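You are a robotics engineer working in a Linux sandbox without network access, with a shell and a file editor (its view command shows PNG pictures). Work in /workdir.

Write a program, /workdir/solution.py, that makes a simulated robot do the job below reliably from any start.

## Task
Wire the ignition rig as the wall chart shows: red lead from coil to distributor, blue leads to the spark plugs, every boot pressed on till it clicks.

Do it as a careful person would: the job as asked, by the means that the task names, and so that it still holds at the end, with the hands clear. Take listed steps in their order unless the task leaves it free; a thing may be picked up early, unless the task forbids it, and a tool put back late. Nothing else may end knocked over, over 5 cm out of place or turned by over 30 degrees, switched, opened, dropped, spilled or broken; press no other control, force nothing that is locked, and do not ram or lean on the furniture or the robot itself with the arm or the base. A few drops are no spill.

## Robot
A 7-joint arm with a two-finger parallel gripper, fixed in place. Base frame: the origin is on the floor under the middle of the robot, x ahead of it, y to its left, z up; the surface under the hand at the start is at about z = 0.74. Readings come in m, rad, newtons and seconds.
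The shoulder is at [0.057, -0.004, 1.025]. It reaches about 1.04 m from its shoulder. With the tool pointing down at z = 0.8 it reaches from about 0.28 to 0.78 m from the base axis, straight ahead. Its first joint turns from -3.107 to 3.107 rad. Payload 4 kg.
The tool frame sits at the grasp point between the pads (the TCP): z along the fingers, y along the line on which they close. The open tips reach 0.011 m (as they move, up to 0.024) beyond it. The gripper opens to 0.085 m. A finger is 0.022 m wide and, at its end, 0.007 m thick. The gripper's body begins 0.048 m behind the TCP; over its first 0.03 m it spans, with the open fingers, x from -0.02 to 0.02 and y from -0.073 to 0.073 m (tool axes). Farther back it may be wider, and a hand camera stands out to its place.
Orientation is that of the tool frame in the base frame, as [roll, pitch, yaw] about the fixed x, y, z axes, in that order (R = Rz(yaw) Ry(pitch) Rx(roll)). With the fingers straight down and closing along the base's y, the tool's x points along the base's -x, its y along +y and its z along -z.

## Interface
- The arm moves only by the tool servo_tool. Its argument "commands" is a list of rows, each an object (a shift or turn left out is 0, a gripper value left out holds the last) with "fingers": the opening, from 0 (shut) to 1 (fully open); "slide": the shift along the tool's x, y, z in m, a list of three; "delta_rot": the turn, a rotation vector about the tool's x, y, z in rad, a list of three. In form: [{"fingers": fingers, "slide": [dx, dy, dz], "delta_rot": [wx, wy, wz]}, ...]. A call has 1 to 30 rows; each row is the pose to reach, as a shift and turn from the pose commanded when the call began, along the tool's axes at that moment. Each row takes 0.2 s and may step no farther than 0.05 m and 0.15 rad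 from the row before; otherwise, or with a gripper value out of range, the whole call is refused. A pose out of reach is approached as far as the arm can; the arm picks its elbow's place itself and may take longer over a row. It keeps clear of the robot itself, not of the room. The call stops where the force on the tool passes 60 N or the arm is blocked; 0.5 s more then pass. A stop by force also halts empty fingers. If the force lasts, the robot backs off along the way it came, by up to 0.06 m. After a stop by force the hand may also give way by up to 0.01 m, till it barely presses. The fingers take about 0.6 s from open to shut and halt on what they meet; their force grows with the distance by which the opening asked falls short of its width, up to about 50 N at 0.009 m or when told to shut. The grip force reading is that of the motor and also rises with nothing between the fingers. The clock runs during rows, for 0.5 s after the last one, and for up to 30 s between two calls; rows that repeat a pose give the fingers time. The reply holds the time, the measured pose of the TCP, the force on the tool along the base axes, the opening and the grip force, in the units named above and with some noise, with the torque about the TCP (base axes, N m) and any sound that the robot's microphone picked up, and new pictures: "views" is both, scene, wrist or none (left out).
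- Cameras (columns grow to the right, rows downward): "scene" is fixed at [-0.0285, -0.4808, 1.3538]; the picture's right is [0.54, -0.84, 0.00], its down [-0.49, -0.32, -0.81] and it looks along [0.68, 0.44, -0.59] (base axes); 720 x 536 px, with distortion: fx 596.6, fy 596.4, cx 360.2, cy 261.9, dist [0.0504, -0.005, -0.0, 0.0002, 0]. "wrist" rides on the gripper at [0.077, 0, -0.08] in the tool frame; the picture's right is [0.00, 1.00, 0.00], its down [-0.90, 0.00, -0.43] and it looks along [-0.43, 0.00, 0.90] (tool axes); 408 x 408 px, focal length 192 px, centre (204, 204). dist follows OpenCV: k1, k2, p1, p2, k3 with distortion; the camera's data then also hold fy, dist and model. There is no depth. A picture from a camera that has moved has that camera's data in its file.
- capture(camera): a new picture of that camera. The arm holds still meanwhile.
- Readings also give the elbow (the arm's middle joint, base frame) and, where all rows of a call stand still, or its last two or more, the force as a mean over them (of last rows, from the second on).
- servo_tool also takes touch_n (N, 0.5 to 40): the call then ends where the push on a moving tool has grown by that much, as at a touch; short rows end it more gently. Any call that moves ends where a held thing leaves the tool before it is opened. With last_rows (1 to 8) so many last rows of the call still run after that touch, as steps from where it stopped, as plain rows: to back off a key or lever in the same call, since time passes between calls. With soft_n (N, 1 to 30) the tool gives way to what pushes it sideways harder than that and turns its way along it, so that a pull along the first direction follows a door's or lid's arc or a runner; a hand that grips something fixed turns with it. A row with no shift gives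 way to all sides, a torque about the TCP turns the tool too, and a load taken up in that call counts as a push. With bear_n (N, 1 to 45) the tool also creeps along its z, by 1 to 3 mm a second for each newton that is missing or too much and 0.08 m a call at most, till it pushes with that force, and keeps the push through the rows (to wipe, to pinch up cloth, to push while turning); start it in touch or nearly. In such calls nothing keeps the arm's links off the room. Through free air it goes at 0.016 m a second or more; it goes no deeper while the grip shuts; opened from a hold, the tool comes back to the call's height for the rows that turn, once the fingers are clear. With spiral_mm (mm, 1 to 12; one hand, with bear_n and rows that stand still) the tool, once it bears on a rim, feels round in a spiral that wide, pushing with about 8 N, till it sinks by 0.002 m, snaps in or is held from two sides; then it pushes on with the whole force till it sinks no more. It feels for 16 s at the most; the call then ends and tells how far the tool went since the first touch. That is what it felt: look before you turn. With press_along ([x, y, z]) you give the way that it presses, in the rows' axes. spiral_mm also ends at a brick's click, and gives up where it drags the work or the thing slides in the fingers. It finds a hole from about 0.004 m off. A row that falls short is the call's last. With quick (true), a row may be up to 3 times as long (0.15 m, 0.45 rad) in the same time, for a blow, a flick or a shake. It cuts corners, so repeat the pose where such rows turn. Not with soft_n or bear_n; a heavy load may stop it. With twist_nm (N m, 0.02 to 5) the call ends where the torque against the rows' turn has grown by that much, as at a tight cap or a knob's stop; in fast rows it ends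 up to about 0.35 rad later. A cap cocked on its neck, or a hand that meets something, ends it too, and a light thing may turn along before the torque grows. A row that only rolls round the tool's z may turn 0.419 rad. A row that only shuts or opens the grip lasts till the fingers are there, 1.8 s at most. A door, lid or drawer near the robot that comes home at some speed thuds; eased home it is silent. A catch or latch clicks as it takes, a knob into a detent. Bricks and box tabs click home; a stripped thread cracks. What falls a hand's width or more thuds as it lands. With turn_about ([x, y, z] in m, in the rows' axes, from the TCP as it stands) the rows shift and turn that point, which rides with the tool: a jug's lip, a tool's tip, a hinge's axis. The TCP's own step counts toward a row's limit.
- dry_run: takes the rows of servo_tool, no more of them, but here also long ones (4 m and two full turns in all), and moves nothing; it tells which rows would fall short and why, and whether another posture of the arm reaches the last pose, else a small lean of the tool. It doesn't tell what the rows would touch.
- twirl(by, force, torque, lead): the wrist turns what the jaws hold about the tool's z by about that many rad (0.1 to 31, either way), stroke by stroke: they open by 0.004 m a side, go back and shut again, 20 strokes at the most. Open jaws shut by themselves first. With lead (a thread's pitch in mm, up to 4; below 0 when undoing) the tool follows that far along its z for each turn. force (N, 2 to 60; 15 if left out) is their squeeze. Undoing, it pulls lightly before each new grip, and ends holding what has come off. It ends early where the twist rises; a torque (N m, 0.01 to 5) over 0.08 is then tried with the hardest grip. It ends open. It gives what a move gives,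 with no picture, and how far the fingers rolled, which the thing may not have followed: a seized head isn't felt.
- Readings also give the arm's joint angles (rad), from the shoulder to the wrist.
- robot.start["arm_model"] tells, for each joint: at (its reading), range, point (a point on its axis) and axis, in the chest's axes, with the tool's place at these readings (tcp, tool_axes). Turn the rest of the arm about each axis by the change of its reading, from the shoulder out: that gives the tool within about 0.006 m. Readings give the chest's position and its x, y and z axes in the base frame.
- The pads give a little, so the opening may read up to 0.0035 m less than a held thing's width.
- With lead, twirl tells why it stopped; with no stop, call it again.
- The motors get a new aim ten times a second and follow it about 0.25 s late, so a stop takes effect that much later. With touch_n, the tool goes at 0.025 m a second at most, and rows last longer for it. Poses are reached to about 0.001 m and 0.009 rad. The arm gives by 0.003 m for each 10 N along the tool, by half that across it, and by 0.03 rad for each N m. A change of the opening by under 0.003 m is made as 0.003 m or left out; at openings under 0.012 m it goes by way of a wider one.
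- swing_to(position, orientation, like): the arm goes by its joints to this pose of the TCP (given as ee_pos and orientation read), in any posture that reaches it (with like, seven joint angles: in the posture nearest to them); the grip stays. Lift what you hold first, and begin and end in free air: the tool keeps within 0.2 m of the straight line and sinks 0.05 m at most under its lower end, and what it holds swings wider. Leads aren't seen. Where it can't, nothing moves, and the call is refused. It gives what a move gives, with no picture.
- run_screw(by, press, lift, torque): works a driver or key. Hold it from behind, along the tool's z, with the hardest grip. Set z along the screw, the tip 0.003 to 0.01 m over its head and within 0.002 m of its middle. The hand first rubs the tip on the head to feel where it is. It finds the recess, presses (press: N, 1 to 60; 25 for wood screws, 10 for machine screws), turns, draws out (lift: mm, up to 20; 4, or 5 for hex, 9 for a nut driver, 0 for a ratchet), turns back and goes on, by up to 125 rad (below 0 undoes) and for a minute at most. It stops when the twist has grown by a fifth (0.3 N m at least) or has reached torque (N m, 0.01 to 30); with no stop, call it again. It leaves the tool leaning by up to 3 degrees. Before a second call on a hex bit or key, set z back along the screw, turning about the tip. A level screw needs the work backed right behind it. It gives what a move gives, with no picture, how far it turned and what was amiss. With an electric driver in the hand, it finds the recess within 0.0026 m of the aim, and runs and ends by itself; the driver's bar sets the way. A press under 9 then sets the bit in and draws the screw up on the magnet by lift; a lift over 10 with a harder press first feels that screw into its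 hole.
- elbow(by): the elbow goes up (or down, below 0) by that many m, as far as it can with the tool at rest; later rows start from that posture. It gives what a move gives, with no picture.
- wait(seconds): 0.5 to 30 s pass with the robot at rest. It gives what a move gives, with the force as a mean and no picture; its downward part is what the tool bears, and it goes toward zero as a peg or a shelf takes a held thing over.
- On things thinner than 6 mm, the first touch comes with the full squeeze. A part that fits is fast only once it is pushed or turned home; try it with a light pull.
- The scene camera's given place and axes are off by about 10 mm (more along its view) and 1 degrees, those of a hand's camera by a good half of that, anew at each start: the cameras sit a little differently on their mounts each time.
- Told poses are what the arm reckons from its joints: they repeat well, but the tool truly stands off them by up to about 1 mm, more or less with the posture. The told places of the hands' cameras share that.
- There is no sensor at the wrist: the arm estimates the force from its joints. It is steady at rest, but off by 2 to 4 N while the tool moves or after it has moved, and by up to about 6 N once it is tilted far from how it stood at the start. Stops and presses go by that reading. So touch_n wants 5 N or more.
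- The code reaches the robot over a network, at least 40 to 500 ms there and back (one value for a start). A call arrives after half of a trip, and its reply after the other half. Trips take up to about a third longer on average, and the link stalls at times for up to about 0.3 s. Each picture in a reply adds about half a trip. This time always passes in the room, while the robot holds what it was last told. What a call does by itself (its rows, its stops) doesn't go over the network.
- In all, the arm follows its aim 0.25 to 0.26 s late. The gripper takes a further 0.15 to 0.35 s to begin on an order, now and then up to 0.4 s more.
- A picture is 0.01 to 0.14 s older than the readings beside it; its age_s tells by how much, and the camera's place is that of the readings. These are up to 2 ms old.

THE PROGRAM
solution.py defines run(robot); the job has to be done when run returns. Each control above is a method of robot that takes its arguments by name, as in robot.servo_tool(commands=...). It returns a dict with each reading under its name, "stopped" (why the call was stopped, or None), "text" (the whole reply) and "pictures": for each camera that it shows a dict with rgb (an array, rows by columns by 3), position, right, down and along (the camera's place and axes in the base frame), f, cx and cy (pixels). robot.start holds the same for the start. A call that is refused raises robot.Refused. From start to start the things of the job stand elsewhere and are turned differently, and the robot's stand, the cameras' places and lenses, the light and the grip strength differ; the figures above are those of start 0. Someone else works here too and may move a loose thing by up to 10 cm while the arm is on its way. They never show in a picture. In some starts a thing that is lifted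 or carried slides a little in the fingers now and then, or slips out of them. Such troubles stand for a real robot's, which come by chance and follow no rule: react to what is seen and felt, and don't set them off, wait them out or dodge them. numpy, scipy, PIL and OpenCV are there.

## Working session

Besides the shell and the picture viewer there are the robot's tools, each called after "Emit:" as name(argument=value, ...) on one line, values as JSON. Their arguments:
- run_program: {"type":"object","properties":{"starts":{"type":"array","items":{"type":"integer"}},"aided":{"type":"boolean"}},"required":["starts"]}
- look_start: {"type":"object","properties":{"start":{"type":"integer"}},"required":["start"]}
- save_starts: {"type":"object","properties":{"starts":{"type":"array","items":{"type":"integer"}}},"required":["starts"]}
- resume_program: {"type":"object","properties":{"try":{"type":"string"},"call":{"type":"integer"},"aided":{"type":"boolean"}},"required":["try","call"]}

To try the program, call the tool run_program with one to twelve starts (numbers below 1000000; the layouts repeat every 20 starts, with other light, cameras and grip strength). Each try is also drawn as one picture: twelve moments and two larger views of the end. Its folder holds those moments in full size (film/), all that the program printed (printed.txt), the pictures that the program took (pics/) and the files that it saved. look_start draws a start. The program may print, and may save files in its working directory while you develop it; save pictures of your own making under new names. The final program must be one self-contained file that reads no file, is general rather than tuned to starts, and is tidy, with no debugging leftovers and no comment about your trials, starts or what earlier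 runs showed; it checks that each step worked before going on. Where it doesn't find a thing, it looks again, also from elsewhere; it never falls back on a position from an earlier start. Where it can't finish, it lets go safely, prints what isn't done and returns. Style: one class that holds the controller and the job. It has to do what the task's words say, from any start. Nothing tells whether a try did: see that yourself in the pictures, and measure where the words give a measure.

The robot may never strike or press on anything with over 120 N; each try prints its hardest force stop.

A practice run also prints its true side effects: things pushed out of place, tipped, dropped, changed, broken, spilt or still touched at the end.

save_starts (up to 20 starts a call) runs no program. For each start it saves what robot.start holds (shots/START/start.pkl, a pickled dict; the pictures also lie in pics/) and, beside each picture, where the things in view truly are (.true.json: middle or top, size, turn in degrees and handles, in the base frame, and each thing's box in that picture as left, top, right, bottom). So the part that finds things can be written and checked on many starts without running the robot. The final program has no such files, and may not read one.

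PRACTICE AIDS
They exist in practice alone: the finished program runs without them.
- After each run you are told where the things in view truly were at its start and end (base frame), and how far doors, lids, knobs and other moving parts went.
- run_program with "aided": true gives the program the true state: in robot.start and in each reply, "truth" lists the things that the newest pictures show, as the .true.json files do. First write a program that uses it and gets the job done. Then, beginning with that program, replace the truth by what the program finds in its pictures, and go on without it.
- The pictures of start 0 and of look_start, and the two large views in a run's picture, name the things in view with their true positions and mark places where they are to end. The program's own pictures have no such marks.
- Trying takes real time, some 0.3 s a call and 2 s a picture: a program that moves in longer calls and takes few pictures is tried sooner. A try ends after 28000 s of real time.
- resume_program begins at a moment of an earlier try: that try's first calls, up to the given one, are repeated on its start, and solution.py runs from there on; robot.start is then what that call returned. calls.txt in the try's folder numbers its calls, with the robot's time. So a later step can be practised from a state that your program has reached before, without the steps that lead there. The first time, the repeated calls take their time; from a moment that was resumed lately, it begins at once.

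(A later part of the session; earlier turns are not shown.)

```bash
cd /workdir; cat src/c_calib.py src/d_leads.py
```

```text
    # ------------------------------------------------------------------ finding the rig

    def make_view(self, picture):
        """A picture with its camera's pose in the working frame, the mount's error taken out."""
        told = frame(picture["along"], np.array(picture["right"])).T
        position = picture["position"] + self.mount[:3] @ told
        return Record(picture=picture, position=(position - self.origin) @ self.rig_axes,
                      axes=turn(self.mount[3:]).T @ told @ self.rig_axes,
                      f=picture["f"], centre=np.array([picture["cx"], picture["cy"]]))

    def take_view(self):
        self.views.append(self.make_view(self.robot.capture(camera="wrist")["pictures"]["wrist"]))

    @staticmethod
    def spot_rig(pictures, near=None):
        """The rough place of the green board with its red cap in the base frame, and how well it matches."""
        cell = 0.005
        xs, ys = (np.arange(-1.0, 1.0, cell),) * 2 if near is None else near[:2, None] + np.arange(-0.36, 0.36, cell)
        yaws = np.radians(np.arange(0, 360, 3)) if near is None else near[3] + np.radians(np.arange(-10, 11))
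        maps, counts = np.zeros((2, 2, len(xs) * len(ys)), np.float32)
        for picture in pictures:
            red, green, blue = cv2.split(cv2.GaussianBlur(picture["rgb"].astype(np.float32), (0, 0), 0.7) + 3)
            masks = ((green > 1.17 * red) & (green > 1.08 * blue) & (green > 25),
                     (red > 1.65 * green) & (red > 1.8 * blue) & (red > 40))
            camera = np.array([picture["right"], picture["down"], picture["along"]])
            for found, count, mask, height in zip(maps, counts, masks, (BOXES[0][3], DRUMS[0][3])):
                local = (grid(xs, ys, [height]) - picture["position"]) @ camera.T
                flat = local[:, :2] / np.maximum(local[:, 2:], 0.05)
                flat *= 1 + picture.get("dist", [0])[0] * dot(flat, flat)[:, None].clip(0, 1)
                pixels = (flat * picture["f"] + [picture["cx"], picture["cy"]]).clip(-99, 9999)
                found += sample(np.float32(mask), pixels) * (local[:, 2] > 0.05)
                count += sample(np.float32(green > 0.6 * np.median(green)), pixels) * (local[:, 2] > 0.05)
        board, cap = np.minimum(maps / np.maximum(counts, 1), 1).reshape(2, len(xs), len(ys))
        offsets = grid(*[np.arange(-62, 63) * cell] * 2).reshape(125, 125, 2)
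        best = (-np.inf, None)
        for yaw in yaws:
            x, y = np.moveaxis(offsets @ turn(yaw * UP)[:2, :2], -1, 0)
            plate = 2.0 * ((abs(x) < 0.257) & (abs(y) < 0.065)) - ((abs(x) < 0.29) & (abs(y) < 0.1))
            match = cv2.filter2D(board, -1, plate) + cv2.filter2D(cap, -1, 2.0 * (np.hypot(x - CAP_X, y) < 0.043))
            i, j = np.unravel_index(match.argmax(), match.shape)
            if match[i, j] > best[0]:
                best = (match[i, j], np.array([xs[i], ys[j], 0.0, yaw]))
        return best[1], best[0] * cell ** 2 / (0.514 * 0.13)

    @staticmethod
    def find_mark(view, point, is_bolt, gate):
        """The pixel of a bolt's head or a post's brass tip near this point, or None."""
        cell = 0.0005
        half = int((gate + 0.008) / cell)
        steps = np.arange(-half, half + 1) * cell
        patch = sample(view.picture["rgb"], project(view, grid(steps, steps, [0]) + point)[0])
        red, green, blue = patch.reshape(len(steps), len(steps), 3).transpose(2, 0, 1).astype(np.float32) + 5
        image = ((red + blue) / 2 - green) / (red + green + blue) if is_bolt else np.log(green)
        inner, outer = (0.0052, 0.008) if is_bolt else (0.003, 0.0052)
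        rim = int(outer / cell)
        radius = np.hypot(*np.meshgrid(*[np.arange(-rim, rim + 1) * cell] * 2))
        disc = np.clip((inner - radius) / 0.0015 + 0.5, 0, 1).astype(np.float32)
        match = cv2.matchTemplate(image, disc, cv2.TM_CCOEFF_NORMED, mask=(radius <= outer).astype(np.float32))
        match = np.nan_to_num(match, nan=0, posinf=0, neginf=0)
        i, j = np.unravel_index(match.argmax(), match.shape)
        if match[i, j] < 0.75 or min(i, j) == 0 or max(i, j) == len(match) - 1:
            return None
        fine = [(c - a) / (2 * (2 * b - a - c) + 1e-9) for a, b, c in (match[i - 1:i + 2, j], match[i, j - 1:j + 2])]
        return project(view, point + np.array([i + fine[0] + rim - half, j + fine[1] + rim - half, 0]) * cell)[0]

    def fit_rig(self):
        """Fit the rig's place and the camera's mount to the bolts and brass tips. Tells whether they fit."""
        pictures = [view.picture for view in self.views]

        def adopt(values):
            self.mount, self.origin, self.rig_axes = values[:6], values[6:9], turn(values[9] * UP)
            self.views = [self.make_view(picture) for picture in pictures]

        def errors(values):
            adopt(values)
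            misses = [project(self.views[k], MARKS[i])[0] - pixel for k, i, pixel in seen]
            return np.r_[np.ravel(misses), values[:3] * 30, values[3:6] * 15, values[8] * 60]

        values, misses, seen = np.r_[self.mount, self.place], np.zeros(0), []
        for gate in (0.016, 0.012, 0.008, 0.005, 0.003):
            adopt(values)
            seen = []
            for k, view in enumerate(self.views):
                for i, point in enumerate(MARKS):
                    column, row = project(view, point)[0]
                    if 8 < column < 400 and 8 < row < CLEAR_ROWS and unit(point - view.position)[2] < -0.68:
                        pixel = self.find_mark(view, point, i < len(BOLTS), gate)
                        if pixel is not None:
                            seen.append((k, i, pixel))
            fit = least_squares(errors, values, loss="cauchy", f_scale=max(0.4, 100 * gate), x_scale=0.01)
            values, misses = fit.x, np.linalg.norm(fit.fun[:2 * len(seen)].reshape(-1, 2), axis=1)
        adopt(values)
        self.set_frame(values[6:])
        good = [i for (_, i, _), miss in zip(seen, misses) if miss < 0.6]
        self.note("fit", len(good), len(seen), np.median(misses), values, np.bincount(good))
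        return len(good) >= max(24, 0.7 * len(seen)) and len(set(good)) >= 8 and MARKS[good, 0].max() > 0.2

    def measure_bench(self):
        """Find the bench's front edge and the wall, where the wood ends."""
        ys = np.arange(-0.3, 0.5, 0.002)
        points = grid(np.arange(-0.4, 0.5, 0.01), ys, [BENCH_TOP])
        warmth = np.full((len(self.views), len(points)), np.nan)
        for row, view in zip(warmth, self.views):
            pixels = project(view, points)[0]
            inside = (pixels > 1).all(1) & (pixels < [406, CLEAR_ROWS]).all(1)
            colour = sample(view.picture["rgb"], pixels[inside]) + 5.0
            row[inside] = np.log(colour[:, 1] / colour[:, 2])
        columns = warmth.reshape(-1, len(ys))
        drop = columns[:, :-4] - columns[:, 4:]
        known = np.isfinite(drop).sum(0) >= 15
        profile = np.zeros(drop.shape[1])
        profile[known] = np.nanmedian(drop[:, known], axis=0)
        profile, ys = np.convolve(profile, np.ones(3) / 3, "same"), ys[2:-2]
        if (profile * (ys > 0.2)).max() > 0.08:
            self.wall = ys[(profile * (ys > 0.2)).argmax()]
        if (profile * (ys < -0.08)).min() < -0.08:
            self.front = ys[(profile * (ys < -0.08)).argmin()]
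        self.note("bench", self.front, self.wall, profile.min(), profile.max())

    def locate_rig(self):
        """Find the rig roughly from afar, then exactly from above, which also tells how the hand's camera sits."""
        pictures = self.robot.start["pictures"]
        for attempt in range(4):
            place, match = max((self.spot_rig([picture]) for picture in pictures.values()), key=lambda found: found[1])
            self.note("spot", place, match)
            if match > 0.4:
                self.set_frame(place)
                self.raise_elbow()
                self.views = []
                roll = self.posture(self.position, self.axes)[1]
                self.look(MARKS, 1, ranges=(0.36, 0.45), steep=True, roll=roll.clip(-2.2, 2.2))
                for share in (1.3, 0.2, -0.9, -1.9):
                    self.look(MARKS, 1, ranges=(0.24, 0.34), steep=True, roll=np.sign(roll) * share)
                self.set_frame(self.spot_rig([view.picture for view in self.views], near=place)[0])
                for extra in (0, 3):
                    self.look(MARKS, extra, ranges=(0.2, 0.3), steep=True)
                    if self.fit_rig():
                        return self.measure_light()
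            swing = turn(0.5 * (-1) ** attempt * (attempt + 1) * UP)
            place = self.shoulder + swing @ (self.position - self.shoulder)
            self.travel(np.r_[place[:2], 1.15], swing @ self.axes, rest=1)
            pictures = {name: self.robot.capture(camera=name)["pictures"][name] for name in pictures}
        raise Trouble("the rig was not found")

    # ------------------------------------------------------------------ choosing views

    def hidden_by_rig(self, eyes, points):
        """Whether the coil, the cap or the plug block stands between each eye and each point."""
        hidden = np.zeros((len(eyes), len(points)), bool)
        rays = eyes[:, None] - points
        for height in (0.77, 0.795, 0.82):
            share = (height - points[:, 2]) / np.maximum(rays[..., 2], 1e-3)
            x, y = np.moveaxis(points[:, :2] + share[..., None] * rays[..., :2], -1, 0)
            inside = (np.hypot(x - CAP_X, y) < 0.043) | (np.hypot(x - COIL_X, y) < 0.026)
            left, right, half, top = BOXES[1]
            hidden |= (share > 0) & (inside | ((height < top) & (left < x) & (x < right) & (abs(y) < half)))
        return hidden

    def information(self, eyes, axes, points, steep):
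        """What a picture from each camera pose tells of each point's place, as 3 x 3 matrices."""
        rays = points - eyes[:, None]
        local = rays @ transposed(axes)
        flat = local[..., :2] / np.maximum(local[..., 2:], 1e-3)
        seen = (local[..., 2] > 0.05) & (abs(flat) < 0.92).all(-1) & (flat[..., 1] < np.where(abs(flat[..., 0]) < 0.25, 0.6, 0.1))
        seen &= ~self.hidden_by_rig(eyes, points)
        way = unit(rays)
        seen &= way[..., 2] < (-0.75 if steep else np.interp(points[:, 2], (0.8, 0.95), (-0.55, -0.1)))
        return (np.eye(3) - way[..., None] * way[..., None, :]) * (seen / dot(rays, rays).clip(0.02))[..., None, None]

    def look(self, points, count, ranges, steep=False, roll=None, margin=0.03, gap=None):
        """Take pictures of these points from the places that add most to the pictures at hand."""
        tries = 4000
        targets = points[self.random.integers(len(points), size=tries)]
        targets += self.random.uniform(0, 1, (tries, 1)) * (points.mean(0) - targets)
        sight = unit(self.random.normal(0, 0.3 if steep else 0.75, (tries, 3)) * [1, 1, 0] - UP)
        eyes = targets - sight * self.random.uniform(*ranges, (tries, 1))
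        along = unit(sight - self.random.uniform(0, 1.5, (tries, 1)) * UP + self.random.normal(0, 0.25, (tries, 3)))
        axes = frame(along, heading(self.random.uniform(-np.pi, np.pi, tries)))
        position = eyes - axes @ CAMERA
        strain, rolls, _ = self.posture(position, axes)
        keep = (strain < -0.05) & (along[:, 2] < -0.45) & (abs(rolls) < 2.5)
        if roll is not None:
            keep &= abs(rolls - roll) < 0.35
        position, axes, eyes, rolls = position[keep], axes[keep], eyes[keep], rolls[keep]
        hard, soft = self.clearances(position, axes, hand_spheres(gap or self.gap), self.obstacles())
        keep = np.flatnonzero((hard.min(1) > max(margin, 0.03)) & (soft.min(1) > margin))[:500]
        position, axes, eyes, rolls = position[keep], axes[keep], eyes[keep], rolls[keep]
        if not len(keep):
            raise Trouble("no place to look from")
        gains = self.information(eyes, CAMERA_AXES @ transposed(axes), points, steep)
        known = np.eye(3) * 0.03 / np.mean(ranges) ** 2 + np.zeros((len(points), 1, 1))
        for view in self.views:
            known = known + self.information(view.position[None], view.axes[None], points, steep)[0]
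        stops = np.c_[position, 0.25 * axes[:, :, 2], 0.25 * rolls]
        here = np.r_[self.position, 0.25 * self.axes[:, 2], 0.25 * self.posture(self.position, self.axes)[1]]
        chosen = []
        for _ in range(count):
            worth = np.log(np.linalg.det(known + gains)).mean(1) - np.log(np.linalg.det(known)).mean()
            used = np.vstack([np.zeros(3), eyes[chosen]] + [view.position for view in self.views])
            worth *= np.minimum(np.linalg.norm(eyes[:, None] - used, axis=-1).min(1) / (0.4 * ranges[0]), 1)
            detour = np.linalg.norm(stops[:, None] - np.vstack([here, stops[chosen]]), axis=-1).min(1)
            chosen.append(int((worth / (1 + 0.6 * detour)).argmax()))
            known = known + gains[chosen[-1]]
        while chosen:
            nearest = min(chosen, key=lambda i: np.linalg.norm(stops[i] - here))
            chosen.remove(nearest)
            try:
                self.travel(position[nearest], axes[nearest], rest=1)
                if gap and self.gap != gap:
                    self.set_gap(gap)
            except Trouble:
                continue
            self.take_view()
            here = stops[nearest]


    # ------------------------------------------------------------------ seeing the leads

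    def measure_light(self):
        """The gains that turn the bench's wood into its nominal colour."""
        points = grid(np.arange(-0.45, 0.45, 0.01), np.r_[-0.11:-0.08:0.01, 0.08:0.28:0.01], [BENCH_TOP])
        colours = []
        for view in self.views:
            pixels = project(view, points)[0]
            colours.append(sample(view.picture["rgb"], pixels[(pixels > 1).all(1) & (pixels < [406, CLEAR_ROWS]).all(1)]))
        self.gains = np.float32(WOOD / np.median(np.vstack(colours), axis=0))

    def segment(self, view):
        """Give a view, at twice its size, its brightness and for each colour the depth inside that colour's patches."""
        colour = cv2.GaussianBlur(view.picture["rgb"] * self.gains, (0, 0), 0.4)
        red, green, blue = cv2.split(cv2.resize(colour, None, fx=2, fy=2, interpolation=cv2.INTER_CUBIC))
        value = np.maximum(np.maximum(red, green), blue)
        warm, greenish = (red - blue) / (red + 0.1), (green - (red + blue) / 2) / (green + 0.1)
        bluish, reddish = (blue - (red + green) / 2) / (blue + 0.1), (red - green) / (red + 0.1)

        grey = (warm < 0.22) & (greenish < 0.1) & (bluish < 0.17)
        lower = (grey & (value < 0.72) | (value < 0.25)).astype(np.uint8)
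        lower[:2 * CLEAR_ROWS - 40] = 0
        labels = cv2.connectedComponents(cv2.morphologyEx(lower, cv2.MORPH_OPEN, np.ones((5, 5))))[1]
        hand = np.isin(labels, labels[-1][labels[-1] > 0])
        free = cv2.dilate(hand.astype(np.uint8), np.ones((15, 15))) == 0
        rig = self.silhouette(view, [(radius + 0.002) * RING[:, None] + [(x, y, BOXES[0][3]), (x, y, top)]
                                     for x, y, radius, top in DRUMS])
        left, right, half, top = BOXES[1]
        block = self.silhouette(view, [grid((left, right), (-half, half), (BOXES[0][3], top))])
        rays = np.c_[(grid(*[np.arange(204) * 2.0] * 2)[:, ::-1] - view.centre) / view.f, np.ones(204 ** 2)] @ view.axes
        ground = view.position + rays * (BENCH_TOP - view.position[2]) / np.minimum(rays[:, 2:], -1e-3)
        on_bench = (abs(ground[:, 0]) < BENCH_END + 0.01) & (ground[:, 1] > self.front) & (ground[:, 1] < self.wall + 0.1)
        on_bench = cv2.resize(on_bench.astype(np.uint8).reshape(204, 204), value.shape) > 0

        faint = (cv2.morphologyEx(bluish, cv2.MORPH_TOPHAT, np.ones((15, 15))) > 0.3) & (bluish > 0.02) & (value > 0.58)
        masks = {"blue": (bluish > 0.17) & (value > 0.38) | faint, "red": reddish > np.where(rig, 0.53, 0.35),
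                 "dark": (warm < np.interp(value, (0.3, 0.55), (0.22, 0.29))) & (greenish < 0.1) & (bluish < 0.2) & (value < 0.62)}
        lead = cv2.dilate((masks["blue"] | masks["red"] | masks["dark"]).astype(np.uint8), np.ones((3, 3))) > 0
        against = np.float32(free * np.where(rig | block, 0.05, np.where(lead, 0.15, 1.0)))
        view.maps = {}
        for name, mask in masks.items():
            inside, outside = (cv2.distanceTransform(m.astype(np.uint8), cv2.DIST_L2, 3) for m in (mask, ~mask))
            trust = np.float32(free & on_bench & ~rig if name == "dark" else free)
            view.maps[name] = cv2.merge([(inside - outside.clip(0, 99)) / 2, trust, against])
        view.edges = cv2.merge([value, cv2.dilate(np.float32(masks["dark"]), np.ones((3, 3))), np.float32(free)])

    @staticmethod
    def silhouette(view, bodies):
        """The pixels, at twice the view's size, that these convex bodies cover."""
        image = np.zeros((816, 816), np.uint8)
        for corners in bodies:
            pixels, depth = project(view, corners.reshape(-1, 3))
            if depth.min() > 0.01:
                cv2.fillConvexPoly(image, cv2.convexHull(np.int32(2 * pixels + 1)), 1)
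        return image > 0

    def evidence(self, points, colour, radius, views=None):
        """How well the views agree that a body of this colour and radius is centred on each point: 1 at best."""
        total, weight = np.zeros(points.shape[:-1]), np.full(points.shape[:-1], 0.7)
        for view in views or self.views:
            if not hasattr(view, "maps"):
                self.segment(view)
            pixels, depth = project(view, points)
            inside, trust, against = np.moveaxis(sample(view.maps[colour], 2 * pixels + 0.5), -1, 0)
            share = np.where(inside > 0, trust, against)
            total += share * np.clip(inside * depth / view.f / radius, -2.5, 1)
            weight += share
        return total / weight

    def spot_boots(self):
        """Likely boots: dark bodies with a cord at one end."""
        points = grid(np.arange(-0.62, BENCH_END, 0.005), np.arange(self.front - 0.02, self.wall, 0.005), np.arange(0.7495, 0.9, 0.005))
        for view in self.views:
            points = points[self.evidence(points, "dark", 0.007, [view]) > -0.4]
        worth = self.evidence(points, "dark", 0.007)
        keep = (worth > 0.25) & (self.furniture_distance(points) > 0.004)
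        points, worth = points[keep], worth[keep]
        axes = np.vstack([heading(np.linspace(0, 2 * np.pi, max(1, int(36 * np.cos(slope))), endpoint=False)) * np.cos(slope)
                          + np.sin(slope) * UP for slope in np.radians(np.arange(-90, 46, 15))])
        centres = []
        while len(points) and len(centres) < 700:
            centres.append(points[worth.argmax()])
            keep = np.linalg.norm(points - centres[-1], axis=1) > 0.0052
            points, worth = points[keep], worth[keep]
        if not centres:
            return []
        line = np.array(centres)[:, None, None] + axes[:, None] * np.array([-0.032, -0.024, -0.017, -0.004, 0.01])[:, None]
        body = self.evidence(line[:, :, 3:], "dark", 0.007).min(-1)
        stubs = np.array([self.evidence(line[:, :, :3], colour, CORD_RADIUS).mean(-1) for colour in CORD_LENGTH])
        worth = np.minimum(stubs.max(0), 0.6) + np.minimum(body, 0.6)
        worth[np.minimum(stubs.max(0), body) < 0.05] = 0
        found = []
        for _ in range(30):
            if worth.max() < 0.4:
                break
            i, j = np.unravel_index(worth.argmax(), worth.shape)
            colour = list(CORD_LENGTH)[stubs[:, i, j].argmax()]
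            tail = centres[i] - 0.0125 * axes[j]
            worth[np.linalg.norm(line[:, :, 2] - line[i, j, 2], axis=-1) < 0.012] = 0
            boot = max((self.fit_boot(Record(mouth=tail + length * axes[j], axis=axes[j], length=length, post=None))
                        for length in ((SHORT, LONG) if colour == "blue" else (SHORT,))), key=lambda fitted: fitted.quality)
            if boot.quality > 0.3:
                found.append((colour, boot))
        return found

    def overlap(self, boot, other):
        return np.linalg.norm(self.boot_core(boot)[:, None] - self.boot_core(other), axis=-1).min() < 0.011

    def outline(self, boot, view, gate):
        """Points of a boot's outline in a view, their outward normals, and the edges found near them."""
        stations = [(0.0, BOOT_RADIUS), (boot.length - 0.006, BOOT_RADIUS), (boot.length, 0.0055)]
        ring = RING @ frame(boot.axis, [0.3, 0.5, 0.8]).T
        corners = np.vstack([boot.mouth - back * boot.axis + radius * ring for back, radius in stations])
        pixels, depth = project(view, corners)
        if depth.min() < 0.04 or pixels.max(0).min() < 0 or pixels.min() > 408:
            return None
        hull = cv2.convexHull(np.float32(pixels), returnPoints=False)[:, 0]
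        loop = resample(corners[np.r_[hull, hull[0]]], 0.0025)
        points, pixels = (loop[1:] + loop[:-1]) / 2, project(view, loop)[0]
        normals = unit(np.diff(pixels, axis=0))[:, ::-1] * [1, -1]
        pixels = project(view, points)[0]
        normals *= np.sign(dot(normals, pixels - pixels.mean(0)))[:, None]
        reach = max(1.5, gate * view.f / depth.mean())
        steps = np.arange(-reach - 1, reach + 1.01, 0.25)
        value, dark, free = np.moveaxis(sample(view.edges, 2 * (pixels[:, None] + steps[:, None] * normals[:, None]) + 0.5), -1, 0)
        rise = (value[:, 6:-2] - value[:, 2:-6]) / (value[:, :-8] + 0.25) * dark[:, :-8] * (1 - 0.4 * (steps[4:-4] / reach) ** 2)
        best = rise.argmax(1)
        rows = np.arange(len(points))
        open_view = free.min(1) > 0.5
        found = open_view & (rise[rows, best] > 0.16) & (best > 0) & (best < rise.shape[1] - 1)
        return Record(view=view, points=points[found], normals=normals[found], scale=depth.mean() / view.f,
                      edges=(pixels + steps[4:-4][best, None] * normals)[found], count=open_view.sum())

    def fit_boot(self, boot, views=None, gates=(0.007, 0.005, 0.003, 0.002)):
        """Move a boot until its outline lies on the edges in the views. Its quality is the share that does."""
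        boot = Record(**vars(boot))
        for gate in gates:
            outlines = [found for found in (self.outline(boot, view, gate) for view in views or self.views) if found]
            middle, sides = boot.mouth - boot.axis * boot.length / 2, frame(boot.axis, [0.3, 0.5, 0.8])[:, :2]
            slopes, misses, noise = [np.zeros((0, 6))], [[]], [[]]
            for found in outlines:
                pixels, depth = project(found.view, found.points)
                pull = np.c_[found.normals, -dot(found.normals, pixels - found.view.centre) / found.view.f] @ found.view.axes
                stretch = np.linalg.norm(pull, axis=1)
                pull /= stretch[:, None]
                slopes.append(np.c_[pull, np.cross(found.points - middle, pull) @ sides, np.ones(len(pull))])
                misses.append(dot(found.normals, found.edges - pixels) * depth / found.view.f / stretch)
                noise.append(np.full(len(pull), 0.0003 + 0.3 * found.scale))
            slopes, misses, noise = np.vstack(slopes), np.concatenate(misses), np.concatenate(noise)
            rims = boot.mouth - np.outer((0, boot.length - 0.006), boot.axis) - BOOT_RADIUS * frame(boot.axis, UP + 1e-6)[:, 0]
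            lifts = np.c_[[UP, UP], np.cross(rims - middle, UP) @ sides, [0, 0]]
            sunk = np.where(rims[:, 1] > self.front, BENCH_TOP - 0.0005 - rims[:, 2], -1)
            step, left, resting = np.zeros(6), misses, sunk > 0
            for _ in range(5):
                weights = 1 / (noise ** 2 + (gate / 6) ** 2 + left ** 2)
                knowledge = slopes.T @ (slopes * weights[:, None]) + np.diag(np.array([0.004] * 3 + [0.15] * 2 + [0.0002]) ** -2)
                support = 1e9 * lifts.T * resting
                step = np.linalg.solve(knowledge + support @ lifts, slopes.T @ (weights * misses) + support @ sunk)
                left, resting = misses - slopes @ step, sunk > lifts @ step
            boot.axis = turn(sides @ step[3:5]) @ boot.axis
            boot.mouth = middle + step[:3] + boot.axis * boot.length / 2
        boot.doubt = np.sqrt(np.linalg.eigvalsh(np.linalg.inv(knowledge)[:3, :3])[-1])
        boot.quality = (abs(left) < 1.5 * noise).sum() / (sum(found.count for found in outlines) + 10)
        *inside, beyond = self.evidence(boot.mouth + np.outer((-0.015, -0.007, 0.005), boot.axis), "dark", 0.005, views)
        boot.quality -= 0.4 * (max(beyond + 0.3, 0) + max(0.3 - min(inside), 0)) + 150 * max(boot.doubt - 0.0012, 0)
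        return boot

    def trace(self, colour, boot, taken):
        """Follow the cord from a boot's tail to its other boot, keeping off the cords that are taken."""
        step, length = 0.008, CORD_LENGTH[colour]
        far_length = LONG if colour == "blue" and boot.length == SHORT else SHORT
        bends = np.vstack([np.zeros((1, 3))] + [angle * RING[first::3] for first, angle in ((0, 0.16), (1, 0.34), (2, 0.34))])
        points, ways, scores = (boot.mouth - boot.length * boot.axis)[None], -boot.axis[None], np.zeros(1)
        history, best = [], None
        for count in range(1, int(length / step) + 4):
            sides = frame(ways, [0.3, 0.5, 0.8])
            ways = unit(ways[:, None] + bends @ transposed(sides)).reshape(-1, 3)
            parents = np.repeat(np.arange(len(points)), len(bends))
            history.append([points, None])
            points = points[parents] + step * ways
            scores = (scores[:, None] - 2.0 * dot(bends, bends)).ravel() + self.evidence(points, colour, CORD_RADIUS)
            scores -= 300 * np.clip(0.0025 + np.where(points[:, 1] > self.front, BENCH_TOP, 0) - points[:, 2], 0, None)
            scores -= 250 * np.clip(0.005 - taken(points), 0, None)
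            order = np.argsort(-scores)
            cells = np.c_[np.floor(points[order] / 0.003), np.round(ways[order] * 1.5)] @ 1009.0 ** np.r_[0:3, -1, -1.3, -1.6]
            keep = order[np.sort(np.unique(cells, return_index=True)[1])[:220]]
            points, ways, scores = points[keep], ways[keep], scores[keep]
            history[-1][1] = parents[keep]
            if abs(count * step - length) < 0.025:
                body = points[:, None] + ways[:, None] * np.linspace(0.006, far_length - 0.006, 4)[:, None]
                worth = ((scores / count * length / step + 6 * self.evidence(body, "dark", 0.007).mean(1))
                         - ((count * step - length) / 0.014) ** 2) / (length / step + 6)
                if best is None or worth.max() > best[0]:
                    best = (worth.max(), count, worth.argmax(), points[worth.argmax()], ways[worth.argmax()])
        score, count, index, tail, way = best
        line = [tail]
        for earlier, parents in history[count - 1::-1]:
            index = parents[index]
            line.append(earlier[index])
        far = Record(mouth=tail + far_length * way, axis=way, length=far_length, post=None)
        return Record(colour=colour, points=np.array(line[::-1]), boots=[boot, far], score=score)

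    def seated_boot(self, post):
        length, depth = (LONG, 0.0165) if "plug" in post else (SHORT, 0.012)
        return Record(mouth=POSTS[post] - depth * UP, axis=-UP, length=length, post=post, quality=1.0)

    def find_leads(self):
        """Build the picture of all five leads from the views at hand."""
        self.cords, self.guesses = [], []

        def taken():
            return self.cloud(resample(cord.points, 0.002) for cord in self.cords)

        def accept(cord):
            if cord.boots[1].post is None:
                cord.boots[1] = self.fit_boot(cord.boots[1])
            self.cords.append(cord)

        for colour, first, second in WIRING:
            if first in self.seated:
                cord = self.trace(colour, self.seated_boot(first), taken())
                if second in self.seated:
                    cord.boots[1] = self.seated_boot(second)
                accept(cord)
        seeds = self.spot_boots()
        traces = []
        while True:
            known = [boot for cord in self.cords for boot in cord.boots]
            wanted = {colour: sum(row[0] == colour for row in WIRING) - sum(cord.colour == colour for cord in self.cords)
                      for colour in CORD_LENGTH}
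            traces += [Record(colour=colour, boots=[boot], score=1.0 + boot.quality, made=-1) for colour, boot in seeds]
            seeds = []
            traces = [cord for cord in traces
                      if wanted[cord.colour] and not any(self.overlap(cord.boots[0], boot) for boot in known)]
            cord = max(traces, key=lambda cord: cord.score, default=None)
            if cord is None or cord.score < 0.1:
                break
            if cord.made < 0 or cord.made < len(self.cords) and (taken()(cord.points) < 0.004).sum() > 1:
                vars(cord).update(vars(self.trace(cord.colour, cord.boots[0], taken())), made=len(self.cords))
                cord.score -= max(0.0, 0.6 - cord.boots[0].quality)
            else:
                accept(cord)
        self.boots = known + [cord.boots[0] for cord in traces]
        self.note("leads", [(c.colour, round(c.score, 2), [(b.post or round(b.quality, 2)) for b in c.boots]) for c in self.cords], len(self.boots))
```

```bash
cd /workdir; cat src/e_handle.py src/z_job.py src/debug.py dev/off.py
```

```text
    # ------------------------------------------------------------------ planning grips

    def rate_poses(self, position, axes, away, gaps, obstacles):
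        """The risk of having the hand at these poses with these openings and of drawing it back; inf if it cannot be."""
        position, axes, away = position.reshape(-1, 3), axes.reshape(-1, 3, 3), away.reshape(-1, 3)
        strain = np.maximum(self.posture(position, axes)[0], self.posture(position + STAND_OFF * away, axes)[0])
        risk = np.where(strain < 0, 3 * np.clip(strain + 0.25, 0, None), np.inf)
        worst = np.zeros(len(risk))
        for gap, back in [(gap, 0.0) for gap in gaps] + [(max(gaps), share * STAND_OFF) for share in (0.3, 0.6, 1.0)]:
            left = np.flatnonzero(np.isfinite(risk + worst))
            hard, soft = self.clearances(position[left] + back * away[left], axes[left], hand_spheres(gap), obstacles)
            pads, body = hard[:, :PADS].min(1, initial=1), hard[:, PADS:].min(1, initial=1)
            found = 80 * np.clip(0.015 - body, 0, None) + 50 * np.clip(0.018 - soft[:, PADS:].min(1, initial=1), 0, None)
            found += 450 * np.clip(0.003 - soft[:, :PADS].min(1, initial=1), 0, None)
            worst[left] = np.maximum(worst[left], np.where((pads > 0.0012) & (body > 0.004), found, np.inf))
        return risk + worst

    def rate_grips(self, boot):
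        """For each hold and each side of a boot: the risk of taking it so, the opening, and the boot's frames."""
        ways = holds(boot.length)
        frames = frame(boot.axis, UP + [1e-3, 0, 0]) @ turn(np.radians(np.arange(0, 360, 10))[:, None] * UP)
        position, axes = held_pose(ways, boot.mouth, frames[:, None])
        away, obstacles = unit(frames[:, None, :, 0] - axes[..., 2]), self.obstacles(boot=boot)
        risks = np.array([self.rate_poses(position, axes, away, (gap, GRIP_GAP), obstacles) + extra
                          for gap, extra in OPENINGS]).reshape(len(OPENINGS), len(frames), -1)
        return Record(risk=risks.min(0) + ways.cost, gap=np.array(OPENINGS)[risks.argmin(0), 0], frames=frames,
                      roll=self.posture(position, axes)[1])

    def far_end(self, cord, boot, post):
        """Where the tail of a lead's other boot will be once this one is on the post."""
        other = cord.boots[cord.boots[0] is boot]
        tail = other.mouth - other.length * other.axis
        if other.post:
            return tail
        return np.r_[(POSTS[post] + 0.63 * CORD_LENGTH[cord.colour] * unit((tail - POSTS[post]) * [1, 1, 0]))[:2], 0.775]

    def own_arch(self, cord, boot, post, lean=0.0):
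        seat, end = self.seated_boot(post), self.far_end(cord, boot, post)
        start = seat.mouth + seat.length * UP
        way = unit(UP + lean * unit(np.cross(UP, end - start)))
        return arch(start, way, end, way, CORD_LENGTH[cord.colour])

    def rate_pressings(self, cord, boot, post):
        """For each side of the post and each hold: the risk of pressing the boot on from there."""
        frames = frame(-UP, heading(np.radians(np.arange(0, 360, 10))))
        position, axes = held_pose(holds(boot.length), self.seated_boot(post).mouth, frames[:, None])
        away = unit(frames[:, None, :, 0] - axes[..., 2])
        seated, loose, cords = self.obstacles(cord=cord)
        own = self.cloud([resample(self.own_arch(cord, boot, post), 0.004)])
        obstacles = (seated, loose, lambda points: np.minimum(cords(points), own(points) + 0.004))
        risk = self.rate_poses(position, axes, away, (GRIP_GAP, RELEASE_GAP), obstacles).reshape(len(frames), -1)
        return Record(risk=risk, frames=frames, roll=self.posture(position, axes)[1])

    def plan_pressing(self, cord, boot, post):
        """The best way to take a boot to a post: its risk, the grip, and the sides of the post in order of merit."""
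        grips, pressings = self.rate_grips(boot), self.rate_pressings(cord, boot, post)
        other = cord.boots[cord.boots[0] is boot]
        before = azimuth(other.mouth - boot.mouth)
        swing = wrap(azimuth(self.far_end(cord, boot, post) - POSTS[post]) - before)
        twists = to_state(np.tile(boot.mouth, (len(grips.frames), 1)), grips.frames)[:, 5]
        sides = azimuth(pressings.frames[..., 0])
        spin = swing + (sides - before - swing) % (2 * np.pi) - ((twists - before) % (2 * np.pi))[:, None]
        risk = grips.risk[:, None] + pressings.risk + ((0.2 if other.post else 0.04) * (spin - 1.7 * swing) ** 2)[..., None]
        orbit = wrap(azimuth(POSTS[post] - self.shoulder) - azimuth(boot.mouth - self.shoulder))
        risk[abs(pressings.roll - grips.roll[:, None] - spin[..., None] + orbit) > 2.6] = np.inf
        roll, _, hold = np.unravel_index(risk.argmin(), risk.shape)
        order = np.argsort(risk[roll, :, hold])
        order = order[risk[roll, order, hold] < risk.min() + 2]
        plan = self.make_grip(boot, grips, roll, hold, risk.min())
        plan.spins = spin[roll, order]
        self.note("plan", post, boot.mouth, boot.axis, "risk", round(plan.risk, 2), "grip", round(grips.risk[roll, hold], 2), "slant", np.degrees(np.arccos(plan.axes[2, 2])).round(),
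                  "side", np.sign(plan.axes[2, 0] + plan.axes[0, 0]), "depth", plan.depth, "gap", plan.gap, "e0", np.degrees(twists[roll]).round(), "e1", np.degrees(sides[order[:1]]).round(), "spin", np.degrees(plan.spins[:1]).round(), "swing", np.degrees(swing).round())
        return plan

    @staticmethod
    def make_grip(boot, grips, roll, hold, risk):
        ways = holds(boot.length)
        return Record(risk=risk, boot=boot, side=grips.frames[roll][:, 0], gap=grips.gap[roll, hold],
                      offset=ways.offset[hold], axes=ways.axes[hold], depth=ways.depth[hold])

    # ------------------------------------------------------------------ handling a boot

    def boot_pose(self, grip):
        """The pose of the boot in the hand."""
        axes = self.aim[1] @ grip.axes.T
        return self.aim[0] - axes @ grip.offset, axes

    def way_out(self, grip):
        return unit(self.boot_pose(grip)[1][:, 0] - self.aim[1][:, 2])

    def check_grip(self):
        if abs(self.reply["finger_gap"] - GRIP_GAP) > 0.0025:
            raise Trouble("the boot is not between the fingers")

    def inspect(self, boot):
        """Place a boot exactly by pictures from close by. Gives those views."""
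        first = len(self.views)
        self.look(self.boot_core(boot)[[0, -1]], 2, ranges=(0.13, 0.22), margin=0.025)
        self.refit(boot, first, 0.012)
        return first

    def refit(self, boot, first, slack):
        """Fit a boot anew with the latest views, once these have shown that it is still there."""
        fresh = self.views[first:]
        fitted = self.fit_boot(boot, fresh)
        there = self.evidence(self.boot_core(fitted), "dark", 0.005, fresh[-1:]).mean() if fresh else -1
        moved = np.linalg.norm(self.boot_core(fitted).mean(0) - self.boot_core(boot).mean(0))
        self.note("refit", round(fitted.quality, 2), "there", round(there, 2), "moved", round(moved * 1000, 1), "turned", np.degrees(np.arccos(min(1, fitted.axis @ boot.axis))).round(1), "doubt", round(fitted.doubt * 1000, 2))
        if there < -0.1 or moved > slack:
            raise Trouble("the boot is not where it was")
        vars(boot).update(vars(self.fit_boot(fitted, gates=(0.003, 0.002, 0.0015))))

    def take(self, grip, first):
        """Close the fingers on a boot, after a last look from just before it."""
        boot = grip.boot

        def pose(back):
            position, axes = held_pose(grip, boot.mouth, frame(boot.axis, grip.side))
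            return position + back * unit(frame(boot.axis, grip.side)[:, 0] - axes[:, 2]), axes

        self.travel(*pose(STAND_OFF), gap=grip.gap, rest=2)
        self.take_view()
        self.refit(boot, first, 0.005)
        self.grip = grip
        if not self.follow([to_state(*pose(back)) for back in (0.6 * STAND_OFF, 0.008)], speed=0.012):
            raise Trouble("the hand was stopped before the boot")
        self.follow(to_state(*pose(0.0)), speed=0.004, touch_n=8)
        short = (self.position - pose(0.0)[0]) @ frame(boot.axis, grip.side)[:, 0]
        self.note("at boot", (self.position - pose(0.0)[0]) * 1000, self.force)
        if short > grip.depth - 0.0025:
            raise Trouble("something is under the fingers")
        grip.offset = (self.aim[0] - boot.mouth) @ frame(boot.axis, grip.side)
        self.set_gap(0.0)
        self.note("closed", self.reply["finger_gap"], self.reply["gripper_force"], self.force)
        self.check_grip()

    def carry(self, cord, grip, goals):
        """Lift the held boot and take it to the first of these states that can be reached."""
        start = to_state(*self.boot_pose(grip)) + [0, 0, 0.035, 0, 0, 0]
        stub = np.linspace(0.009, grip.boot.length + 0.05, 9)
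        centres = (-stub[:, None] * UP - grip.offset) @ grip.axes
        spheres = np.vstack([hand_spheres(GRIP_GAP), np.c_[centres, np.where(stub < grip.boot.length, BOOT_RADIUS, CORD_RADIUS)]])
        other = cord.boots[cord.boots[0] is grip.boot]

        def pull(states):
            mouths, axes = from_state(states)
            span = mouths - (grip.boot.length + 0.04) * axes[..., 2] - (other.mouth + (other.length + 0.04) * UP)
            slack = CORD_LENGTH[cord.colour] - 0.11 - np.linalg.norm(span, axis=-1)
            return 300 * np.clip(np.minimum(slack[:, :1], 0) - slack, 0, None).max(1)

        for goal in goals:
            route = self.plan_route(start, goal[None], spheres, self.obstacles(cord=cord), grip, pull if other.post else None)
            if route is not None:
                grip.route = np.vstack([to_state(*self.aim), route])
                self.guesses = []
                arrived = self.follow(grip.route, speed=0.025, rest=1)
                self.check_grip()
                if not arrived:
                    raise Trouble("the hand was stopped on its way")
                return
        raise Trouble("no way to carry the boot")

    def press_on(self, grip, post):
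        """Press the held boot onto the post below it. Tells whether it clicked."""
        side = self.boot_pose(grip)[1]
        for force in (35, 45):
            self.follow(to_state(*held_pose(grip, POSTS[post] + 0.003 * UP, side)), speed=0.008, rest=1)
            self.check_grip()
            self.take_view()
            self.servo([{}] * 4, bear_n=force, spiral_mm=5, press_along=(-UP @ self.aim[1]).tolist())
            self.aim = (self.position, self.axes)
            self.note("pressed", post, ((self.boot_pose(grip)[0] - self.seated_boot(post).mouth) * 1000).round(1), self.reply.get("heard"), self.reply.get("the tool went since the first touch"), self.force, self.reply["finger_gap"])
            if "snap" in str(self.reply.get("heard")):
                return True
            self.check_grip()
            self.shift((POSTS[post][2] + 0.008 - self.boot_pose(grip)[0][2]) * UP, speed=0.008)
        return False

    def let_go(self):
        """Open the fingers and draw the hand back."""
        grip, self.grip = self.grip, None
        if grip is not None:
            self.set_gap(max(RELEASE_GAP, self.gap))
            self.shift(STAND_OFF * self.way_out(grip), speed=0.015)

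    def connect(self, cord, boot, post):
        """Take a boot and press it onto its post."""
        first = self.inspect(boot)
        grip = self.plan_pressing(cord, boot, post)
        if not np.isfinite(grip.risk):
            raise Trouble("the boot cannot be taken to its post")
        self.snap("take " + post)
        self.take(grip, first)
        twist = to_state(*self.boot_pose(grip))[5]
        self.carry(cord, grip, [np.r_[POSTS[post] + 0.022 * UP, 0, 0, twist + spin] for spin in grip.spins[:8:2]])
        self.guesses = [self.own_arch(cord, boot, post, lean) for lean in np.linspace(-0.4, 0.4, 5)]
        self.cords = [other for other in self.cords if other is not cord]
        self.boots = [other for other in self.boots if not any(other is own for own in cord.boots)]
        if not self.press_on(grip, post):
            self.follow(grip.route[::-1], speed=0.025)
            raise Trouble("the boot did not click")
        self.seated.append(post)
        self.let_go()

    def pull_out(self, cord):
        """Draw a lead by one boot to the free end of the bench."""
        boot = max(cord.boots, key=lambda end: end.length + 0.001 * end.axis[0])
        first = self.inspect(boot)
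        grips, ways = self.rate_grips(boot), holds(boot.length)
        lanes = grid(np.arange(0.09, self.wall - 0.07, 0.02), np.radians([-12, -6, 0, 6, 12]))
        mouths = np.c_[np.full(len(lanes), BENCH_END - 0.03), lanes[:, 0], np.full(len(lanes), BENCH_TOP + BOOT_RADIUS + 0.001)]
        frames = frame(heading(lanes[:, 1]), UP)
        position, axes = held_pose(ways, mouths[:, None], frames[:, None])
        obstacles = self.obstacles(cord=cord)
        laying = self.rate_poses(position, axes, unit(UP - axes[..., 2]), (RELEASE_GAP,), obstacles).reshape(len(lanes), -1)
        ends = mouths - (CORD_LENGTH[cord.colour] + 0.055) * frames[..., 2]
        room = np.minimum(obstacles[1](ends), obstacles[2](ends))
        laying += (40 * np.clip(0.04 - room, 0, None) + 200 * (ends[:, 1] - 0.2) ** 2)[:, None]
        risk = grips.risk[:, None] + laying
        roll, lane, hold = np.unravel_index(risk.argmin(), risk.shape)
        grip = self.make_grip(boot, grips, roll, hold, risk.min())
        self.note("pull out", boot.mouth, "risk", risk.min(), "to", mouths[lane], ends[lane], "slant", np.degrees(np.arccos(grip.axes[2, 2])).round())
        if not np.isfinite(grip.risk):
            raise Trouble("the lead cannot be drawn out")
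        self.snap("pull")
        self.take(grip, first)
        goal = to_state(mouths[lane] + [-0.04, 0, 0.12], frames[lane])
        twist = to_state(*self.boot_pose(grip))[5]
        goal[5] = twist + wrap(goal[5] - twist)
        self.shift(0.08 * UP, speed=0.02)
        self.check_grip()
        self.carry(cord, grip, [goal])
        self.follow(to_state(*held_pose(grip, mouths[lane] + 0.008 * UP, frames[lane])), speed=0.02)
        self.shift(-0.008 * UP, speed=0.004, touch_n=8)
        self.cords = [other for other in self.cords if other is not cord]
        self.guesses = [np.array([mouths[lane], ends[lane]])]
        self.let_go()

    # ------------------------------------------------------------------ the job

    def note(self, *words):
        pass

    def survey(self):
        """Look the bench over until all five leads are seen well."""
        bench = grid(np.arange(-0.45, 0.5, 0.1), np.arange(-0.06, 0.33, 0.09), [0.75])
        lines = [cord.points for cord in self.cords] + self.guesses[len(self.guesses) // 2:][:1] * 3
        points = np.vstack([resample(line, 0.07) for line in lines]) if lines else bench
        self.views = []
        self.look(points, 5 if lines else 6, ranges=(0.26, 0.45), margin=0.05, gap=FULL_GAP)
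        for attempt in range(4):
            self.find_leads()
            weak = [cord.points[::6] for cord in self.cords if cord.score < 0.55]
            weak += [boot.mouth[None] for boot in self.boots if boot.quality < 0.35]
            weak += [bench] * (len(self.cords) < len(WIRING))
            self.snap("survey")
            if not weak or attempt == 2:
                return
            self.look(np.vstack(weak), 2, ranges=(0.18, 0.35), margin=0.04)

    def lies_over(self, cord, other):
        """Whether a loose lead lies on top of another."""
        upper, lower = (np.vstack([resample(lead.points, 0.002)] + [self.boot_core(boot) for boot in lead.boots])
                        for lead in (cord, other))
        gaps = upper[:, None] - lower
        heights = gaps[np.linalg.norm(gaps[..., :2], axis=-1) < 0.005][:, 2]
        return cord is not other and len(heights) > 0 and heights.mean() > 0.001

    def start_lead(self, colour, post):
        """Put the first boot of a free lead on its post, or draw a lead out so that this can be done."""
        loose = [cord for cord in self.cords if not cord.boots[0].post]
        covers = [[other for other in loose if self.lies_over(other, cord)] for cord in loose]
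        choices = []
        for cord, over in zip(loose, covers):
            if cord.colour == colour:
                for boot in cord.boots:
                    if boot.length == SHORT:
                        risk = self.plan_pressing(cord, boot, post).risk + 2 * max(0, 0.6 - boot.quality)
                        choices.append((min(risk, 3.0) + 4 * len(over) + 0.01 * min(risk, 50), risk, cord, boot, over))
        if not choices:
            raise Trouble(f"no free {colour} lead was found")
        _, risk, cord, boot, over = min(choices, key=lambda choice: choice[0])
        self.note("choice", boot.mouth, risk, len(over), [round(c[0], 2) for c in choices])
        if over:
            self.pull_out(min(over, key=lambda lead: sum(self.lies_over(other, lead) for other in loose)))
        elif risk > 3.0 and colour == "blue" and boot.mouth[0] < 0.0 or not np.isfinite(risk):
            self.pull_out(cord)
        else:
            self.connect(cord, boot, post)

    def work(self):
        self.locate_rig()
        troubles = 0
        for colour, first, second in WIRING:
            while second not in self.seated and troubles < 4:
                try:
                    self.survey()
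                    if self.wall == 0.30:
                        self.measure_bench()
                    if first in self.seated:
                        cord = next(cord for cord in self.cords if cord.boots[0].post == first)
                        self.connect(cord, cord.boots[1], second)
                    else:
                        self.start_lead(colour, first)
                except Trouble as trouble:
                    self.note("TROUBLE", trouble)
                    self.snap("trouble")
                    troubles += 1
                    self.let_go()
        self.survey()
        print("seated", len(self.seated), "troubles", troubles)


def run(robot):
    IgnitionWirer(robot).work()


# ---- development hooks ----
import pickle as _pk, time as _tm, traceback as _tb
np.set_printoptions(suppress=True, precision=4, linewidth=220, legacy="1.25")
_LOG = open('log.txt', 'w'); _SNAP = []; _PICS = []
def _note(self, *w): print('[%d t=%.0f cpu=%.0f]' % (self._n, self.reply['time_s'], _tm.process_time()), *w, file=_LOG, flush=True)
IgnitionWirer.note = _note; IgnitionWirer._n = 0
class _Spy:
    def __init__(s, r): s.r = r; s.start = r.start; s.Refused = r.Refused; s.w = None; s.calls = []
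    def __getattr__(s, name):
        def f(**k):
            IgnitionWirer._n += 1
            rep = getattr(s.r, name)(**k)
            for c, p in rep.get('pictures', {}).items(): p['call'] = IgnitionWirer._n; _PICS.append((c, p))
            s.calls.append((name, {a: b for a, b in k.items() if a != 'commands'}, len(k.get('commands', [])), {a: b for a, b in rep.items() if a not in ('pictures', 'text')}))
            odd = {a: b for a, b in rep.items() if a == 'heard' or 'reach' in a or (a == 'stopped' and b)}
            if odd: s.w.note('   !', name, odd, rep.get('contact_force'))
            return rep
        return f
def _snap(self, tag):
    import copy
    _SNAP.append(dict(tag=tag, call=self._n, views=[v.picture.get('call', 0) for v in self.views], place=self.place.copy(), mount=self.mount.copy(), front=self.front, wall=self.wall,
        seated=list(self.seated), more=dict(gains=getattr(self,'gains',None), guesses=list(self.guesses)), model=copy.deepcopy((self.cords, self.boots)), gap=self.gap, reply={a: b for a, b in self.reply.items() if a != 'pictures'}))
IgnitionWirer.snap = _snap
def run(robot):
    spy = _Spy(robot); w = spy.w = IgnitionWirer(spy)
    try: w.work()
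    except Exception: w.note(_tb.format_exc()); print('CRASH')
    finally:
        w.snap('end')
        _pk.dump(dict(start=robot.start, snaps=_SNAP, pics=_PICS, calls=spy.calls), open('log.pkl', 'wb'))
def _wrap(name):
    f = getattr(IgnitionWirer, name)
    def g(self, *a, **k):
        try: return f(self, *a, **k)
        finally:
            if _SCENE: self.robot.capture(camera='scene'); self.note('scene after', name)
    setattr(IgnitionWirer, name, g)
_SCENE = True
for _name in ('take', 'carry', 'press_on', 'let_go'): _wrap(_name)
# offline helpers: rebuild the controller's state from a run's log
import numpy as _n; _n.set_printoptions(legacy="1.25")
import sys,pickle,glob,json,numpy as np,cv2,importlib,types,time
np.set_printoptions(suppress=True,precision=4,linewidth=200)
def module(job='z_job'):
    src=''.join(open(f).read() for f in sorted(glob.glob('/workdir/src/[a-y]_*.py'))+['/workdir/src/%s.py'%job])
    open('/tmp/sol_mod.py','w').write(src); sys.path.insert(0,'/tmp'); sys.dont_write_bytecode=True
    import sol_mod; sol_mod.IgnitionWirer.note=lambda s,*w: print('   note:',*w) if VERBOSE[0] else None; sol_mod.IgnitionWirer.snap=lambda s,t:None
    return sol_mod
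VERBOSE=[True]
def load(S,run,snap=-1,views=None):
    L=pickle.load(open('/workdir/runs/%s/log.pkl'%run,'rb')); sn=L['snaps'][snap]
    r=types.SimpleNamespace(start=L['start'],Refused=RuntimeError); w=S.IgnitionWirer(r)
    w.reply=sn['reply']; w.mount=sn['mount']; w.set_frame(sn['place']); w.front,w.wall=sn['front'],sn['wall']; w.seated=sn['seated']; w.gap=sn['gap']
    w.cords,w.boots=sn['model']
    for k,v in sn.get('more',{}).items(): setattr(w,k,v)
    pics={p['call']:p for c,p in L['pics'] if c=='wrist'}
    w.views=[w.make_view(pics[c]) for c in (views or sn['views']) if c in pics]
    return w,L,pics
def truth(w,layout):
    out={}
    for c in ('scene','wrist'):
        for f in glob.glob('/workdir/shots/%d/pics/*%s*.true.json'%(layout,c)):
            for t in json.load(open(f))['things']: out[json.dumps(t['centre'])+t['name']]=t
    return list(out.values())
def overlay(S,w,v,sc=2,crop=None,extra=()):
    im=cv2.resize(v.picture['rgb'],None,fx=sc,fy=sc,interpolation=cv2.INTER_CUBIC).copy()
    cols=[(255,255,0),(0,255,0),(0,255,255),(255,0,255),(255,255,255),(255,128,0)]
    P=lambda X:np.int32(np.round((S.project(v,X)[0]*sc+(sc-1)/2)*16))
    def boot(b,c):
        ring=S.RING@S.frame(b.axis,[0.3,0.5,0.8]).T
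        X=np.vstack([b.mouth-s*b.axis+r*ring for s,r in ((0,0.0095),(b.length-0.006,0.0095),(b.length,0.0055))])
        if S.project(v,X)[1].min()>0.02: cv2.polylines(im,[cv2.convexHull(P(X))],True,c,1,cv2.LINE_AA,4)
    for b in list(w.boots)+list(extra): boot(b,(255,0,0))
    for k,c in enumerate(w.cords):
        ok=S.project(v,c.points)[1]>0.02
        cv2.polylines(im,[P(c.points[ok])],False,cols[k%6],1,cv2.LINE_AA,4)
        for b in c.boots: boot(b,cols[k%6])
    cv2.putText(im,str(v.picture.get('call')),(3,14),0,0.5,(255,255,0),1)
    return im if crop is None else im[crop[1]*sc:crop[3]*sc,crop[0]*sc:crop[2]*sc]
def mont(ims,cols,out='/tmp/m.png'):
    h=max(i.shape[0] for i in ims); wd=max(i.shape[1] for i in ims); M=np.zeros((h*((len(ims)+cols-1)//cols),wd*cols,3),np.uint8)
    for k,i in enumerate(ims): M[k//cols*h:k//cols*h+i.shape[0],k%cols*wd:k%cols*wd+i.shape[1]]=i
    cv2.imwrite(out,M[...,::-1])
```

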